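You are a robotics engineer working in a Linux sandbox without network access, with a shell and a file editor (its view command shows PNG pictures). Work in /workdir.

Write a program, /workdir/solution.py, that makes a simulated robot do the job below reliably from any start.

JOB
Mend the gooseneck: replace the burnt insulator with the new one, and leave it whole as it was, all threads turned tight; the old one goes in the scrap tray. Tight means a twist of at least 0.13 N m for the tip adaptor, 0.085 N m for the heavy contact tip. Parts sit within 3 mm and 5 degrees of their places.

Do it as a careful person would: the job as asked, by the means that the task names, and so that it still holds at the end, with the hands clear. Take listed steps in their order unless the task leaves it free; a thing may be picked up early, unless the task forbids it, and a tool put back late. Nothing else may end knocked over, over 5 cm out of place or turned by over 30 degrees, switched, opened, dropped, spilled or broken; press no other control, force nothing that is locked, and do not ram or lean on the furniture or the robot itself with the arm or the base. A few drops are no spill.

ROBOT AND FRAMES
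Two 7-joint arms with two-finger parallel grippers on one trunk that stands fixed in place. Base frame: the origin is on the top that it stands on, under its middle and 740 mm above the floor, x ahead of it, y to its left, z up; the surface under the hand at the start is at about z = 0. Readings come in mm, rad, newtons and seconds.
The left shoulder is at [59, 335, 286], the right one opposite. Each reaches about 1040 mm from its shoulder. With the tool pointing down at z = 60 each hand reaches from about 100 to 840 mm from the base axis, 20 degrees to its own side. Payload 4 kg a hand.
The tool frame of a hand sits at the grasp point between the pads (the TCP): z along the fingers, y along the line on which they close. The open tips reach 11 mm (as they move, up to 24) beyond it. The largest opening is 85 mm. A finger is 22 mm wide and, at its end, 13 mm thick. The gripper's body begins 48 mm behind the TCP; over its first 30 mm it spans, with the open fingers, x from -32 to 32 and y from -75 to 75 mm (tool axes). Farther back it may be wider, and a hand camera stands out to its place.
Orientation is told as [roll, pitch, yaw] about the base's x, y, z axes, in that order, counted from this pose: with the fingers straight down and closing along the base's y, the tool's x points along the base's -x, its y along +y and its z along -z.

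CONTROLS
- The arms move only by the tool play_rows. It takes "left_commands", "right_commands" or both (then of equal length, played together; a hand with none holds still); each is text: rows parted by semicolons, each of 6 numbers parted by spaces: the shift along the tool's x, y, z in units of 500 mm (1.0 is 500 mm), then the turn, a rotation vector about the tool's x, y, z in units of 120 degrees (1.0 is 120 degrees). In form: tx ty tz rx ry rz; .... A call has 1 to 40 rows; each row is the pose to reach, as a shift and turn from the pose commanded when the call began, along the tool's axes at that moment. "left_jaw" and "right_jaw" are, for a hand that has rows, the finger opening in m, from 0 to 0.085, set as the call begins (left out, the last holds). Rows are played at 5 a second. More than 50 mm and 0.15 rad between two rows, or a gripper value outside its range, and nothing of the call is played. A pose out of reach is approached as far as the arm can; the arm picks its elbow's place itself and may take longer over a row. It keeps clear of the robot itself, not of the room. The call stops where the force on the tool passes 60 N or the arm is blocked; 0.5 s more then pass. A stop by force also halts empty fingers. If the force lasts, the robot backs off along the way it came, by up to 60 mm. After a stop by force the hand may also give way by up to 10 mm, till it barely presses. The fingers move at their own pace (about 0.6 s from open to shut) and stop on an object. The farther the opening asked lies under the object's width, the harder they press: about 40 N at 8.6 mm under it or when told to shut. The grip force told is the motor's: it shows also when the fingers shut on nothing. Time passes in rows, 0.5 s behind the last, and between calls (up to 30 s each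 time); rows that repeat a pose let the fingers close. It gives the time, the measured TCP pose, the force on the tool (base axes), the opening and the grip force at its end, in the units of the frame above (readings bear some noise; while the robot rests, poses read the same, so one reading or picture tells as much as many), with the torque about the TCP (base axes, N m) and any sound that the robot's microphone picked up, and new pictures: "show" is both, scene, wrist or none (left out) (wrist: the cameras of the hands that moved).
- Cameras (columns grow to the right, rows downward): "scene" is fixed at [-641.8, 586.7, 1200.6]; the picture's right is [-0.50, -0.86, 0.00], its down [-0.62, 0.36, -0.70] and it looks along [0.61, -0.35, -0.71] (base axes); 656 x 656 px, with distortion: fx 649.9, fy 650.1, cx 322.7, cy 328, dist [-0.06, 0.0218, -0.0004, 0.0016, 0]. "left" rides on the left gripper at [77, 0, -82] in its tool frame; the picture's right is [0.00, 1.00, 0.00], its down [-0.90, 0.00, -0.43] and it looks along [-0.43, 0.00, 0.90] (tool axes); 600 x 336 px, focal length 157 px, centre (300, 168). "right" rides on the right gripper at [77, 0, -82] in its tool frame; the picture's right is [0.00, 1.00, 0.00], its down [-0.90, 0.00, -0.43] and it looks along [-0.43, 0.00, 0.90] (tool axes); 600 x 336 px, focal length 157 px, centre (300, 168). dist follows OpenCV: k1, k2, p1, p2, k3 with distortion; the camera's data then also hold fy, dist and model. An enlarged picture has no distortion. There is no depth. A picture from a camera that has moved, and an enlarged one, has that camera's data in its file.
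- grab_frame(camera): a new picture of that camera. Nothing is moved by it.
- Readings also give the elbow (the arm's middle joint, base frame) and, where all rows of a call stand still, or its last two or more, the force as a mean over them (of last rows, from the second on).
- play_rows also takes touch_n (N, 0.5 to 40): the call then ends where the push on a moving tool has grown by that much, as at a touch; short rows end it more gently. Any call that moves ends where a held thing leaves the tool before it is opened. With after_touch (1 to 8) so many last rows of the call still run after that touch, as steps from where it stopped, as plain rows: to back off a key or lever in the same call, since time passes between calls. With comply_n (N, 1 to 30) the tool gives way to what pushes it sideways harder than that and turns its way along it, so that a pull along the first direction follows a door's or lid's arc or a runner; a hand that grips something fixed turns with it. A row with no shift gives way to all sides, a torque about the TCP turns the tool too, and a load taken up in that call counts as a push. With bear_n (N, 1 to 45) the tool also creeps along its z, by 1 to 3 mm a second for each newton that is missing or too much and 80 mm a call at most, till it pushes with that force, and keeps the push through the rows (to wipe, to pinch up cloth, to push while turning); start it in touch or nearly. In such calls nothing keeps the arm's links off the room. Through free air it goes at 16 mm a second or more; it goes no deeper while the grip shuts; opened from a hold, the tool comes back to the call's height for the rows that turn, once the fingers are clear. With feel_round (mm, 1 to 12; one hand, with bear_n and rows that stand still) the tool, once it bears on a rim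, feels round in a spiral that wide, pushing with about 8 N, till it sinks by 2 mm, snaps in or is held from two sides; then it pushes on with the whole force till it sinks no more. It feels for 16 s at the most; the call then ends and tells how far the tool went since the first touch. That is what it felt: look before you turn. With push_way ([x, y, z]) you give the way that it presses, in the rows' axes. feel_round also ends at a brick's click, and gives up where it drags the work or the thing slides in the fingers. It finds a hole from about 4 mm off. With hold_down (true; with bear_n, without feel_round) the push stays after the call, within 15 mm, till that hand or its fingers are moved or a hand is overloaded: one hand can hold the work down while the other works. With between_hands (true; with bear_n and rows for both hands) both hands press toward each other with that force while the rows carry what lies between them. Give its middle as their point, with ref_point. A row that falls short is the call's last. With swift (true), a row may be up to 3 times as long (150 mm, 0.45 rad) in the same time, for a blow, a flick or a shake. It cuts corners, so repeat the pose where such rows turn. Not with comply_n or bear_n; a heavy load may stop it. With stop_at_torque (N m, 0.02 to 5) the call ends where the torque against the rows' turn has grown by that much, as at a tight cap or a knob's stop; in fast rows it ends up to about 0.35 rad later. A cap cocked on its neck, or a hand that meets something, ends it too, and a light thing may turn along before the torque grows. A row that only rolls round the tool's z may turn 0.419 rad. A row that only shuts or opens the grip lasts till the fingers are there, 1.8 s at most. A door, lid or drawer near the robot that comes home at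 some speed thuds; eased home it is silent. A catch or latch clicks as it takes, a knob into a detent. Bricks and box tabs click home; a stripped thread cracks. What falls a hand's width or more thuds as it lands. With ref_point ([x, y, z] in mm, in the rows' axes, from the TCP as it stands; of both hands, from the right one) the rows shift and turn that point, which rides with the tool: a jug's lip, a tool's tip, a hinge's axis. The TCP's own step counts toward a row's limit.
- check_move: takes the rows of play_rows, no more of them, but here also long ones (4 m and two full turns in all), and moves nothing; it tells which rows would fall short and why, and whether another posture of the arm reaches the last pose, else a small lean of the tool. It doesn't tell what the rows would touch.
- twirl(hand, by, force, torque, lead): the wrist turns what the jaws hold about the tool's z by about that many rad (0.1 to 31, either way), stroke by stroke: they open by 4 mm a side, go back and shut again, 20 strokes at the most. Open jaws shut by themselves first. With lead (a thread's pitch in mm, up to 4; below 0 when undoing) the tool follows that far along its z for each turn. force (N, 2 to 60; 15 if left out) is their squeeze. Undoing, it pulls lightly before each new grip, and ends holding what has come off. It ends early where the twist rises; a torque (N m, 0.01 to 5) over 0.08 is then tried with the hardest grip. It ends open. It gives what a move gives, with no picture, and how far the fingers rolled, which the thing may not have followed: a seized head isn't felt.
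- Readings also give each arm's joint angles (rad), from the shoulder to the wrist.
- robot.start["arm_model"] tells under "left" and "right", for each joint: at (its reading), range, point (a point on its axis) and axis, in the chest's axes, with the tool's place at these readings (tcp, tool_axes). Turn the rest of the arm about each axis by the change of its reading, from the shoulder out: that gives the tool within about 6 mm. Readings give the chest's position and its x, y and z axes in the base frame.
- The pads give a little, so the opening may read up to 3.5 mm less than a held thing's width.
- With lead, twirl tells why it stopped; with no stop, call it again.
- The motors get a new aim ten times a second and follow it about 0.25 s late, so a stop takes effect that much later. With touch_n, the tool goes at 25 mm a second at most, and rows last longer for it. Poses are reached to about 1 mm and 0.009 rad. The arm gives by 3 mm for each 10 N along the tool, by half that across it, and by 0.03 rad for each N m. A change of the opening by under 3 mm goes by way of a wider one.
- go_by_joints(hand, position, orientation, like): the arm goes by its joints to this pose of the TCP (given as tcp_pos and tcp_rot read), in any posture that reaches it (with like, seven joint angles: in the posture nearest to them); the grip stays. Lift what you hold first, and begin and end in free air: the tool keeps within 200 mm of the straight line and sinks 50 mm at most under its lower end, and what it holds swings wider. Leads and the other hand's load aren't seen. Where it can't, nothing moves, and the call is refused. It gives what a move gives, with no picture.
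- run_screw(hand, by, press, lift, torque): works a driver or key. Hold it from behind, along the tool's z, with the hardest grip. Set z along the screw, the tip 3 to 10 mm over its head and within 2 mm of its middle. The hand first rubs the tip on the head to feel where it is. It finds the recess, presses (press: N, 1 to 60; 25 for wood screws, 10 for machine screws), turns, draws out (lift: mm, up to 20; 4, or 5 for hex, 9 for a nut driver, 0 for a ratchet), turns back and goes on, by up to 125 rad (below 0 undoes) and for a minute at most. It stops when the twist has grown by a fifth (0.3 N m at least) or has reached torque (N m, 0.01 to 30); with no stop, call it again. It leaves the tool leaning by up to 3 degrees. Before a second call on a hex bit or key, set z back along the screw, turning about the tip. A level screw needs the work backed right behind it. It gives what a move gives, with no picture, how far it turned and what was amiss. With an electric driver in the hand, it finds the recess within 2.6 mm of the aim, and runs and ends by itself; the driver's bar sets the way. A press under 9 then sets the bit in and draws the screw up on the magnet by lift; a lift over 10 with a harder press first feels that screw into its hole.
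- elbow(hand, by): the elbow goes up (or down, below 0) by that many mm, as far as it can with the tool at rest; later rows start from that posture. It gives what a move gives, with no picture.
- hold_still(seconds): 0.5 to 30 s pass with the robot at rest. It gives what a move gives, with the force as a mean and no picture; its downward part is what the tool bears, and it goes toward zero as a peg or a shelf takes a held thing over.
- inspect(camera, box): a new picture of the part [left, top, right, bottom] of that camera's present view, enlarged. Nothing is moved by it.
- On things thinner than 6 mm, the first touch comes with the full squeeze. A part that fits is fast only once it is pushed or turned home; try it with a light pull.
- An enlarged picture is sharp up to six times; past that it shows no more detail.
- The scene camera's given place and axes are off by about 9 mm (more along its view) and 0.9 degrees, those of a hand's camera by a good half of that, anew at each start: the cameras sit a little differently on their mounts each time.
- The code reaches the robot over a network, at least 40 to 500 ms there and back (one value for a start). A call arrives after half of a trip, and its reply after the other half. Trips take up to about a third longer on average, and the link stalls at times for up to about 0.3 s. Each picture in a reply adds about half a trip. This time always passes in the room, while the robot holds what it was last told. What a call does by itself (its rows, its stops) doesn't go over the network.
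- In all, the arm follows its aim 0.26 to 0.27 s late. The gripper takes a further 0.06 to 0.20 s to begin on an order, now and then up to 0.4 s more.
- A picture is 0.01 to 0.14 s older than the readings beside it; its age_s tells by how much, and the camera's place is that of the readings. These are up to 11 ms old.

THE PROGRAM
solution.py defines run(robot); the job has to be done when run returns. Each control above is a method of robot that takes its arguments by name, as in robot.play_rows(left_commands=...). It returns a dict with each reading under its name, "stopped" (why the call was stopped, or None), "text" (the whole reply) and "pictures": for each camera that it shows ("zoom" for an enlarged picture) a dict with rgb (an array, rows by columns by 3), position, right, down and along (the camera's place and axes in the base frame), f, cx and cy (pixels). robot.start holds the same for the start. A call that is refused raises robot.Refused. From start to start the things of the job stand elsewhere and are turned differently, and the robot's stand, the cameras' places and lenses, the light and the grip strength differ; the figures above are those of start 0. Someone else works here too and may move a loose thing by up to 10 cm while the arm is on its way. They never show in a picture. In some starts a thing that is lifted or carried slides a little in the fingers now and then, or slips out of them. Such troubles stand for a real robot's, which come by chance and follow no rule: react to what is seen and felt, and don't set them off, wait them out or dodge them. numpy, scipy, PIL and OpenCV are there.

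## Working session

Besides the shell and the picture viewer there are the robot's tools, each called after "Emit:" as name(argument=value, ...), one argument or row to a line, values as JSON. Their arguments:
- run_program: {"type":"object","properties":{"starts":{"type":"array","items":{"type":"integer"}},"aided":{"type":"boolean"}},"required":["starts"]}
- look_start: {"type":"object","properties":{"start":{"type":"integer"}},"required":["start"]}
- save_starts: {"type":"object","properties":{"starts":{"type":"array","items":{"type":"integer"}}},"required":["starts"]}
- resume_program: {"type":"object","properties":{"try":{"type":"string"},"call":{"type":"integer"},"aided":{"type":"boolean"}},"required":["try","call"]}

Start 0 reads:
time_s: 0.0
left_tcp_pos: [360.4, 515.7, 416.9]
left_tcp_rot: [0.0, 0.0, 0.0]
left_force: [-0.1, 0.3, -0.1]
left_moment: [0.0, -0.01, -0.01]
left_grip_width: 85.2
left_grasp_force: 0.0
left_joint angles: [-0.127, 0.089, 0.489, 1.421, -0.042, 1.641, -2.531]
left_elbow: [100.2, 338.7, 705.0]
right_tcp_pos: [375.2, 29.0, 461.8]
right_tcp_rot: [0.0, 0.0, 0.0]
right_force: [0.3, -0.7, -0.5]
right_moment: [0.07, -0.01, -0.03]
right_grip_width: 85.0
right_grasp_force: 0.1
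right_joint angles: [0.878, 0.445, 0.065, 0.784, -0.03, 1.915, 2.313]
right_elbow: [178.1, -194.4, 665.8]
chest position: [0.0, 0.0, 285.6]
chest axes: [[1.0, 0.0, 0.0], [0.0, 1.0, 0.0], [0.0, 0.0, 1.0]]
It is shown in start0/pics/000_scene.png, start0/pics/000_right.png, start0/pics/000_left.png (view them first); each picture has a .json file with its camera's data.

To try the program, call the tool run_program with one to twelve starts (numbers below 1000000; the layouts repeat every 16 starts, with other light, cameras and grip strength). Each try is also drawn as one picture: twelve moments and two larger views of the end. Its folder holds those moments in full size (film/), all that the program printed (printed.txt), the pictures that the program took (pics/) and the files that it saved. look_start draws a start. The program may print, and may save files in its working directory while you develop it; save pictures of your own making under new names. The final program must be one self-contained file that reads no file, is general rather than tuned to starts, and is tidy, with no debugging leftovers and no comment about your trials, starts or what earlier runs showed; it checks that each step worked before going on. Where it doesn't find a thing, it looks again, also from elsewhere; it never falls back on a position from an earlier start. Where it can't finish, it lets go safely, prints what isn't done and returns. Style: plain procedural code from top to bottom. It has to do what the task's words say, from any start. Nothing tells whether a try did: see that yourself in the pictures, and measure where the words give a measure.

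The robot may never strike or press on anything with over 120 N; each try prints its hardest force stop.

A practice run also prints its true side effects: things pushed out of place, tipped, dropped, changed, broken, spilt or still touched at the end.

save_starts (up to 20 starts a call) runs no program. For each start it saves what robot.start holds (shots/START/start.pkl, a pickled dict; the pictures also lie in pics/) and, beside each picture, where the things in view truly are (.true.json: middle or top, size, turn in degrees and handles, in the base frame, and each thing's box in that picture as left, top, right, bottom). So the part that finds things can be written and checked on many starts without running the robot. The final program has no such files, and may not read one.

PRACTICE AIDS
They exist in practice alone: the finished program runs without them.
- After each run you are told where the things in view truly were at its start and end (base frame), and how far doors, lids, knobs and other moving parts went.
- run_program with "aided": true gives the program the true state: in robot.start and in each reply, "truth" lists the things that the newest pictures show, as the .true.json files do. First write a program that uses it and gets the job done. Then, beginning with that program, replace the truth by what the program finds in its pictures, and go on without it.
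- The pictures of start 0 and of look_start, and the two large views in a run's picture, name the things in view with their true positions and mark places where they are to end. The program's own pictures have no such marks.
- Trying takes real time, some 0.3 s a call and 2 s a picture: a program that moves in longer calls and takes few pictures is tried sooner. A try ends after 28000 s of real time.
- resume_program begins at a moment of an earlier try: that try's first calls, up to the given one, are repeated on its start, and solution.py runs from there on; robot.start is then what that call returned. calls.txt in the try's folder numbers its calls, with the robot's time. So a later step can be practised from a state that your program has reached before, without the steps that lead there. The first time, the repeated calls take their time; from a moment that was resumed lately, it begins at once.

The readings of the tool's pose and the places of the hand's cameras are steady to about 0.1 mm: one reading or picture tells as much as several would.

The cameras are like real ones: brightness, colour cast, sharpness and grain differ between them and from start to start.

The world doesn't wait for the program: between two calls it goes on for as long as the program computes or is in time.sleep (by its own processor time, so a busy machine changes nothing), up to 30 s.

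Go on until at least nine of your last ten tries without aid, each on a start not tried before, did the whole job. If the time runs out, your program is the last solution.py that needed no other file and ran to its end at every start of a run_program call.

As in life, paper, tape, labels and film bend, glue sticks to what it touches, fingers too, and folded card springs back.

```bash
cd /workdir; ls -laR . | head -50; cat start0/pics/*.json; nproc; free -g; python3 -c "import numpy, scipy, cv2, PIL; print(numpy.__version__, scipy.__version__, cv2.__version__, PIL.__version__)"
```

```text
.:
total 16
drwxr-xr-x  4 agent agent 4096 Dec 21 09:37 .
drwxr-xr-x 22 root  root  4096 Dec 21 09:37 ..
drwxr-xr-x  2 agent agent 4096 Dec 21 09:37 pics
drwxr-xr-x  3 agent agent 4096 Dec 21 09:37 start0

./pics:
total 8
drwxr-xr-x 2 agent agent 4096 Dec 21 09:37 .
drwxr-xr-x 4 agent agent 4096 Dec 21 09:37 ..

./start0:
total 12
drwxr-xr-x 3 agent agent 4096 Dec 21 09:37 .
drwxr-xr-x 4 agent agent 4096 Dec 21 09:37 ..
drwxr-xr-x 2 agent agent 4096 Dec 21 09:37 pics

./start0/pics:
total 976
drwxr-xr-x 2 agent agent   4096 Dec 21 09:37 .
drwxr-xr-x 3 agent agent   4096 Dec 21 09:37 ..
-rw-r--r-- 1 agent agent    189 Jan  1  1970 000_left.json
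-rw-r--r-- 1 agent agent 218756 Jan  1  1970 000_left.png
-rw-r--r-- 1 agent agent    192 Jan  1  1970 000_right.json
-rw-r--r-- 1 agent agent 224946 Jan  1  1970 000_right.png
-rw-r--r-- 1 agent agent    274 Jan  1  1970 000_scene.json
-rw-r--r-- 1 agent agent 528990 Jan  1  1970 000_scene.png
{"position": [284.1, 516.0, 498.5], "right": [0.0009, 1.0, -0.001], "down": [0.9028, -0.0004, 0.43], "along": [0.43, -0.0013, -0.9028], "f": 157.1, "cx": 300.0, "cy": 168.0, "age_s": 0.108}{"position": [297.9, 28.5, 543.7], "right": [0.001, 1.0, -0.0002], "down": [0.9027, -0.0008, 0.4303], "along": [0.4303, -0.0006, -0.9027], "f": 157.1, "cx": 300.0, "cy": 168.0, "age_s": 0.101}{"position": [-641.8, 586.7, 1200.6], "right": [-0.5043, -0.8636, 0.0], "down": [-0.616, 0.3597, -0.7008], "along": [0.6052, -0.3534, -0.7133], "f": 649.9, "cx": 322.7, "cy": 328.0, "fy": 650.1, "dist": [-0.06, 0.0218, -0.0004, 0.0016, 0], "model": "radial", "age_s": 0.125}2
               total        used        free      shared  buff/cache   available
Mem:               3           0           3           0           0           3
Swap:              0           0           0
2.3.5 1.16.1 4.12.0 12.3.0
```

View /workdir/start0/pics/000_scene.png

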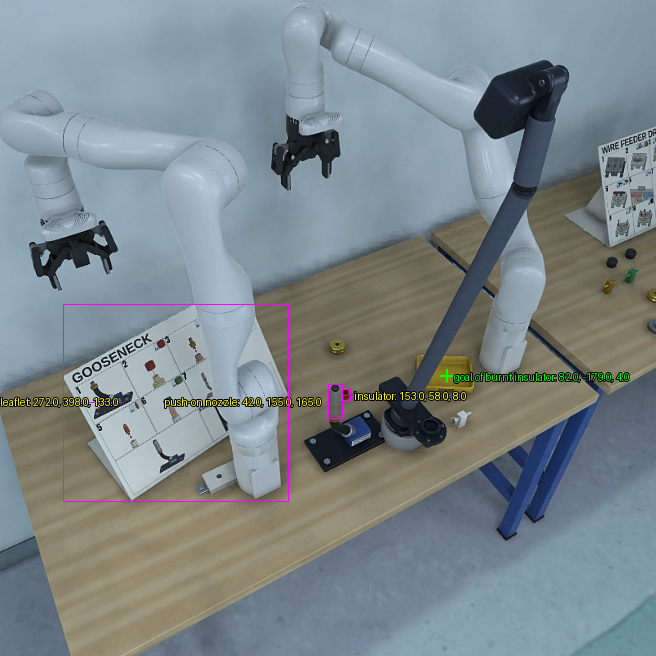

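View /workdir/start0/pics/000_right.png

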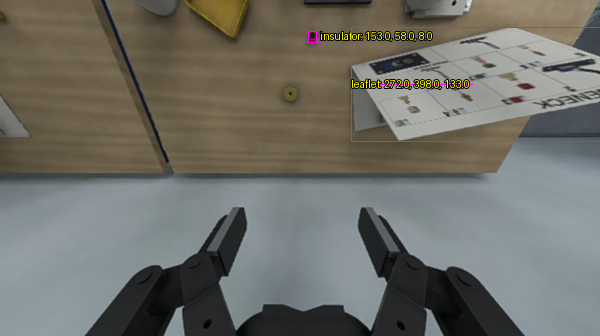

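View /workdir/start0/pics/000_left.png

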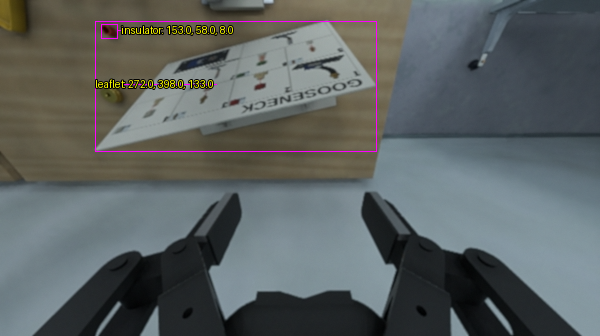

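Emit:
save_starts(
  starts=[0,1,2,3,4,5,6,7,8,9,10,11,12,13,14,15],
)

```text
shots/0: start.pkl, pics/000_scene.true.json, pics/000_right.true.json, pics/000_left.true.json
shots/1: start.pkl, pics/000_scene.true.json, pics/000_right.true.json, pics/000_left.true.json
shots/2: start.pkl, pics/000_scene.true.json, pics/000_right.true.json, pics/000_left.true.json
shots/3: start.pkl, pics/000_scene.true.json, pics/000_right.true.json, pics/000_left.true.json
shots/4: start.pkl, pics/000_scene.true.json, pics/000_right.true.json, pics/000_left.true.json
shots/5: start.pkl, pics/000_scene.true.json, pics/000_right.true.json, pics/000_left.true.json
shots/6: start.pkl, pics/000_scene.true.json, pics/000_right.true.json, pics/000_left.true.json
shots/7: start.pkl, pics/000_scene.true.json, pics/000_right.true.json, pics/000_left.true.json
shots/8: start.pkl, pics/000_scene.true.json, pics/000_right.true.json, pics/000_left.true.json
shots/9: start.pkl, pics/000_scene.true.json, pics/000_right.true.json, pics/000_left.true.json
shots/10: start.pkl, pics/000_scene.true.json, pics/000_right.true.json, pics/000_left.true.json
shots/11: start.pkl, pics/000_scene.true.json, pics/000_right.true.json, pics/000_left.true.json
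shots/12: start.pkl, pics/000_scene.true.json, pics/000_right.true.json, pics/000_left.true.json
shots/13: start.pkl, pics/000_scene.true.json, pics/000_right.true.json, pics/000_left.true.json
shots/14: start.pkl, pics/000_scene.true.json, pics/000_right.true.json, pics/000_left.true.json
shots/15: start.pkl, pics/000_scene.true.json, pics/000_right.true.json, pics/000_left.true.json
```

Emit:
look_start(
  start=1,
)

```text
time_s: 0.0
left_tcp_pos: [368.9, -72.9, 359.9]
left_tcp_rot: [0.0, 0.0, 0.0]
left_force: [-0.1, -0.8, -0.5]
left_moment: [0.0, 0.01, 0.02]
left_grip_width: 85.1
left_grasp_force: 0.0
left_joint angles: [0.869, 0.482, -0.084, 1.058, 0.038, 1.604, 2.199]
left_elbow: [187.9, 185.6, 660.1]
right_tcp_pos: [369.3, -559.5, 381.6]
right_tcp_rot: [0.0, 0.0, 0.0]
right_force: [0.6, -0.3, 0.1]
right_moment: [0.01, 0.01, -0.01]
right_grip_width: 85.2
right_grasp_force: 0.0
right_joint angles: [-0.398, 0.168, 0.302, 1.44, -0.049, 1.541, -2.445]
right_elbow: [128.1, -362.9, 700.1]
chest position: [-0.0, -0.1, 285.8]
chest axes: [[1.0, 0.0, 0.0], [0.0, 1.0, 0.0], [0.0, 0.0, 1.0]]
pictures: runs/002_start1/pics/000_scene.png, runs/002_start1/pics/000_right.png, runs/002_start1/pics/000_left.png
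```

```bash
cd /workdir; ls -R shots/0; cat shots/0/pics/*.true.json; echo; python3 -c "
import pickle
s=pickle.load(open('shots/0/start.pkl','rb'))
for k,v in s.items():
    if k=='pictures':
        for c,p in v.items(): print(c,{a:(b if a!='rgb' else b.shape) for a,b in p.items()})
    else: print(k, repr(v))
"
```

```text
shots/0:
pics
start.pkl

shots/0/pics:
000_left.json
000_left.png
000_left.true.json
000_right.json
000_right.png
000_right.true.json
000_scene.json
000_scene.png
000_scene.true.json
{"time_s": 0.0, "things": [{"name": "insulator", "centre": [153.0, 58.0, 8.0], "size": [21.0, 21.0, 16.0], "yaw": -95.0, "tilt": 0, "foot_top_z": [0.0, 16.0], "box": [101, 24, 117, 38]}, {"name": "push-on nozzle", "centre": [42.0, 155.0, 165.0], "size": [28.0, 28.0, 80.0], "yaw": -90.0, "tilt": 0, "foot_top_z": [125.0, 205.0]}, {"name": "scrap", "top": [82.0, -179.0, 4.0], "size": [124.0, 94.0], "yaw": -124.0}, {"name": "leaflet", "centre": [272.0, 398.0, 133.0], "size": [420.0, 193.0, 265.0], "yaw": -78.0, "tilt": 0, "foot_top_z": [0.0, 265.0], "box": [95, 21, 376, 151]}]}{"time_s": 0.0, "things": [{"name": "insulator", "centre": [153.0, 58.0, 8.0], "size": [21.0, 21.0, 16.0], "yaw": -95.0, "tilt": 0, "foot_top_z": [0.0, 16.0], "box": [308, 31, 316, 42]}, {"name": "push-on nozzle", "centre": [42.0, 155.0, 165.0], "size": [28.0, 28.0, 80.0], "yaw": -90.0, "tilt": 0, "foot_top_z": [125.0, 205.0]}, {"name": "scrap", "top": [82.0, -179.0, 4.0], "size": [124.0, 94.0], "yaw": -124.0}, {"name": "leaflet", "centre": [272.0, 398.0, 133.0], "size": [420.0, 193.0, 265.0], "yaw": -78.0, "tilt": 0, "foot_top_z": [0.0, 265.0], "box": [351, 27, 600, 141]}]}{"time_s": 0.0, "things": [{"name": "insulator", "centre": [153.0, 58.0, 8.0], "size": [21.0, 21.0, 16.0], "yaw": -95.0, "tilt":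 0, "foot_top_z": [0.0, 16.0], "box": [341, 389, 350, 400]}, {"name": "push-on nozzle", "centre": [42.0, 155.0, 165.0], "size": [28.0, 28.0, 80.0], "yaw": -90.0, "tilt": 0, "foot_top_z": [125.0, 205.0], "box": [328, 384, 342, 418]}, {"name": "scrap", "top": [82.0, -179.0, 4.0], "size": [124.0, 94.0], "yaw": -124.0}, {"name": "leaflet", "centre": [272.0, 398.0, 133.0], "size": [420.0, 193.0, 265.0], "yaw": -78.0, "tilt": 0, "foot_top_z": [0.0, 265.0], "box": [63, 304, 288, 501]}]}
stopped None
text 'time_s: 0.0\nleft_tcp_pos: [360.4, 515.7, 416.9]\nleft_tcp_rot: [0.0, 0.0, 0.0]\nleft_force: [-0.1, 0.3, -0.1]\nleft_moment: [0.0, -0.01, -0.01]\nleft_grip_width: 85.2\nleft_grasp_force: 0.0\nleft_joint angles: [-0.127, 0.089, 0.489, 1.421, -0.042, 1.641, -2.531]\nleft_elbow: [100.2, 338.7, 705.0]\nright_tcp_pos: [375.2, 29.0, 461.8]\nright_tcp_rot: [0.0, 0.0, 0.0]\nright_force: [0.3, -0.7, -0.5]\nright_moment: [0.07, -0.01, -0.03]\nright_grip_width: 85.0\nright_grasp_force: 0.1\nright_joint angles: [0.878, 0.445, 0.065, 0.784, -0.03, 1.915, 2.313]\nright_elbow: [178.1, -194.4, 665.8]\nchest position: [0.0, 0.0, 285.6]\nchest axes: [[1.0, 0.0, 0.0], [0.0, 1.0, 0.0], [0.0, 0.0, 1.0]]'
time_s 0.0
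left_tcp_pos [360.4, 515.7, 416.9]
left_tcp_rot [0.0, 0.0, 0.0]
left_force [-0.1, 0.3, -0.1]
left_moment [0.0, -0.01, -0.01]
left_grip_width 85.2
left_grasp_force 0.0
left_joint angles [-0.127, 0.089, 0.489, 1.421, -0.042, 1.641, -2.531]
left_elbow [100.2, 338.7, 705.0]
right_tcp_pos [375.2, 29.0, 461.8]
right_tcp_rot [0.0, 0.0, 0.0]
right_force [0.3, -0.7, -0.5]
right_moment [0.07, -0.01, -0.03]
right_grip_width 85.0
right_grasp_force 0.1
right_joint angles [0.878, 0.445, 0.065, 0.784, -0.03, 1.915, 2.313]
right_elbow [178.1, -194.4, 665.8]
chest position [0.0, 0.0, 285.6]
chest axes [[1.0, 0.0, 0.0], [0.0, 1.0, 0.0], [0.0, 0.0, 1.0]]
scene {'position': array([-641.8,  586.7, 1200.6]), 'right': array([-0.5043, -0.8636,  0.    ]), 'down': array([-0.616 ,  0.3597, -0.7008]), 'along': array([ 0.6052, -0.3534, -0.7133]), 'f': 649.9, 'cx': 322.7, 'cy': 328.0, 'fy': 650.1, 'dist': array([-0.06  ,  0.0218, -0.0004,  0.0016,  0.    ]), 'model': 'radial', 'age_s': 0.125, 'rgb': (656, 656, 3)}
right {'position': array([297.9,  28.5, 543.7]), 'right': array([ 1.e-03,  1.e+00, -2.e-04]), 'down': array([ 9.027e-01, -8.000e-04,  4.303e-01]), 'along': array([ 4.303e-01, -6.000e-04, -9.027e-01]), 'f': 157.1, 'cx': 300.0, 'cy': 168.0, 'age_s': 0.101, 'rgb': (336, 600, 3)}
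left {'position': array([284.1, 516. , 498.5]), 'right': array([ 9.e-04,  1.e+00, -1.e-03]), 'down': array([ 9.028e-01, -4.000e-04,  4.300e-01]), 'along': array([ 0.43  , -0.0013, -0.9028]), 'f': 157.1, 'cx': 300.0, 'cy': 168.0, 'age_s': 0.108, 'rgb': (336, 600, 3)}
arm_model {'left': {'at': [-0.12689, 0.08988, 0.48922, 1.42157, -0.04224, 1.64078, -2.53003], 'range': [[-3.05433, 3.05433], [-2.19911, 2.19911], [-3.05433, 3.05433], [0.03491, 2.53073], [-3.05433, 3.05433], [-2.04204, 2.04204], [-3.05433, 3.05433]], 'point': [[60.0, 330.0, -128.3], [59.3, 335.3, 0.0], [77.2, 344.0, 209.6], [99.6, 341.2, 418.8], [273.6, 455.4, 433.1], [360.2, 515.9, 440.5], [360.3, 515.8, 273.1]], 'axis': [[0.0, 0.0, -1.0], [-0.1266, 0.992, 0.0], [0.089, 0.0114, 0.996], [-0.5759, 0.8164, 0.0422], [0.8168, 0.5726, 0.0698], [-0.574, 0.8188, 0.0], [0.0, 0.0, -1.0]], 'slides': [False, False, False, False, False, False, False], 'tcp': [360.3, 515.8, 131.0], 'tool_axes': [[-1.0, 0.0001, 0.0], [0.0001, 1.0, 0.0], [0.0, 0.0, -1.0]]}, 'right': {'at': [0.87755, 0.44454, 0.06423, 0.78278, -0.0295, 1.91393, 2.31186], 'range': [[-3.05433, 3.05433], [-2.19911, 2.19911], [-3.05433, 3.05433], [0.03491, 2.53073], [-3.05433, 3.05433], [-2.04204, 2.04204], [-3.05433, 3.05433]], 'point': [[60.0, -330.0, -128.3], [64.1, -333.4, 0.0], [126.9, -267.9, 190.0], [180.0, -194.0, 379.7], [307.8, -44.9, 449.8], [375.0, 28.8, 485.6], [375.0, 29.0, 318.1]], 'axis': [[0.0, 0.0, 1.0], [-0.7692, 0.639, 0.0], [-0.2748, -0.3308, -0.9028], [-0.7306, 0.6822, -0.0276], [-0.6357, -0.6944, -0.3373], [-0.7376, 0.6752, 0.0002], [-0.0005, -0.0008, 1.0]], 'slides': [False, False, False, False, False, False, False], 'tcp': [375.1, 29.2, 176.1], 'tool_axes': [[-1.0, 0.0001, -0.0005], [0.0001, 1.0, 0.0008], [0.0005, 0.0008, -1.0]]}}
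```

```bash
cd /workdir; python3 -c "
import pickle, numpy as np
from PIL import Image
for g in range(4):
    im=Image.new('RGB',(1312,1312))
    for j in range(4):
        s=pickle.load(open(f'shots/{g*4+j}/start.pkl','rb'))
        im.paste(Image.fromarray(s['pictures']['scene']['rgb']),((j%2)*656,(j//2)*656))
    im.save(f'pics/scenes{g}.png')
"
```

```text
(no output)
```

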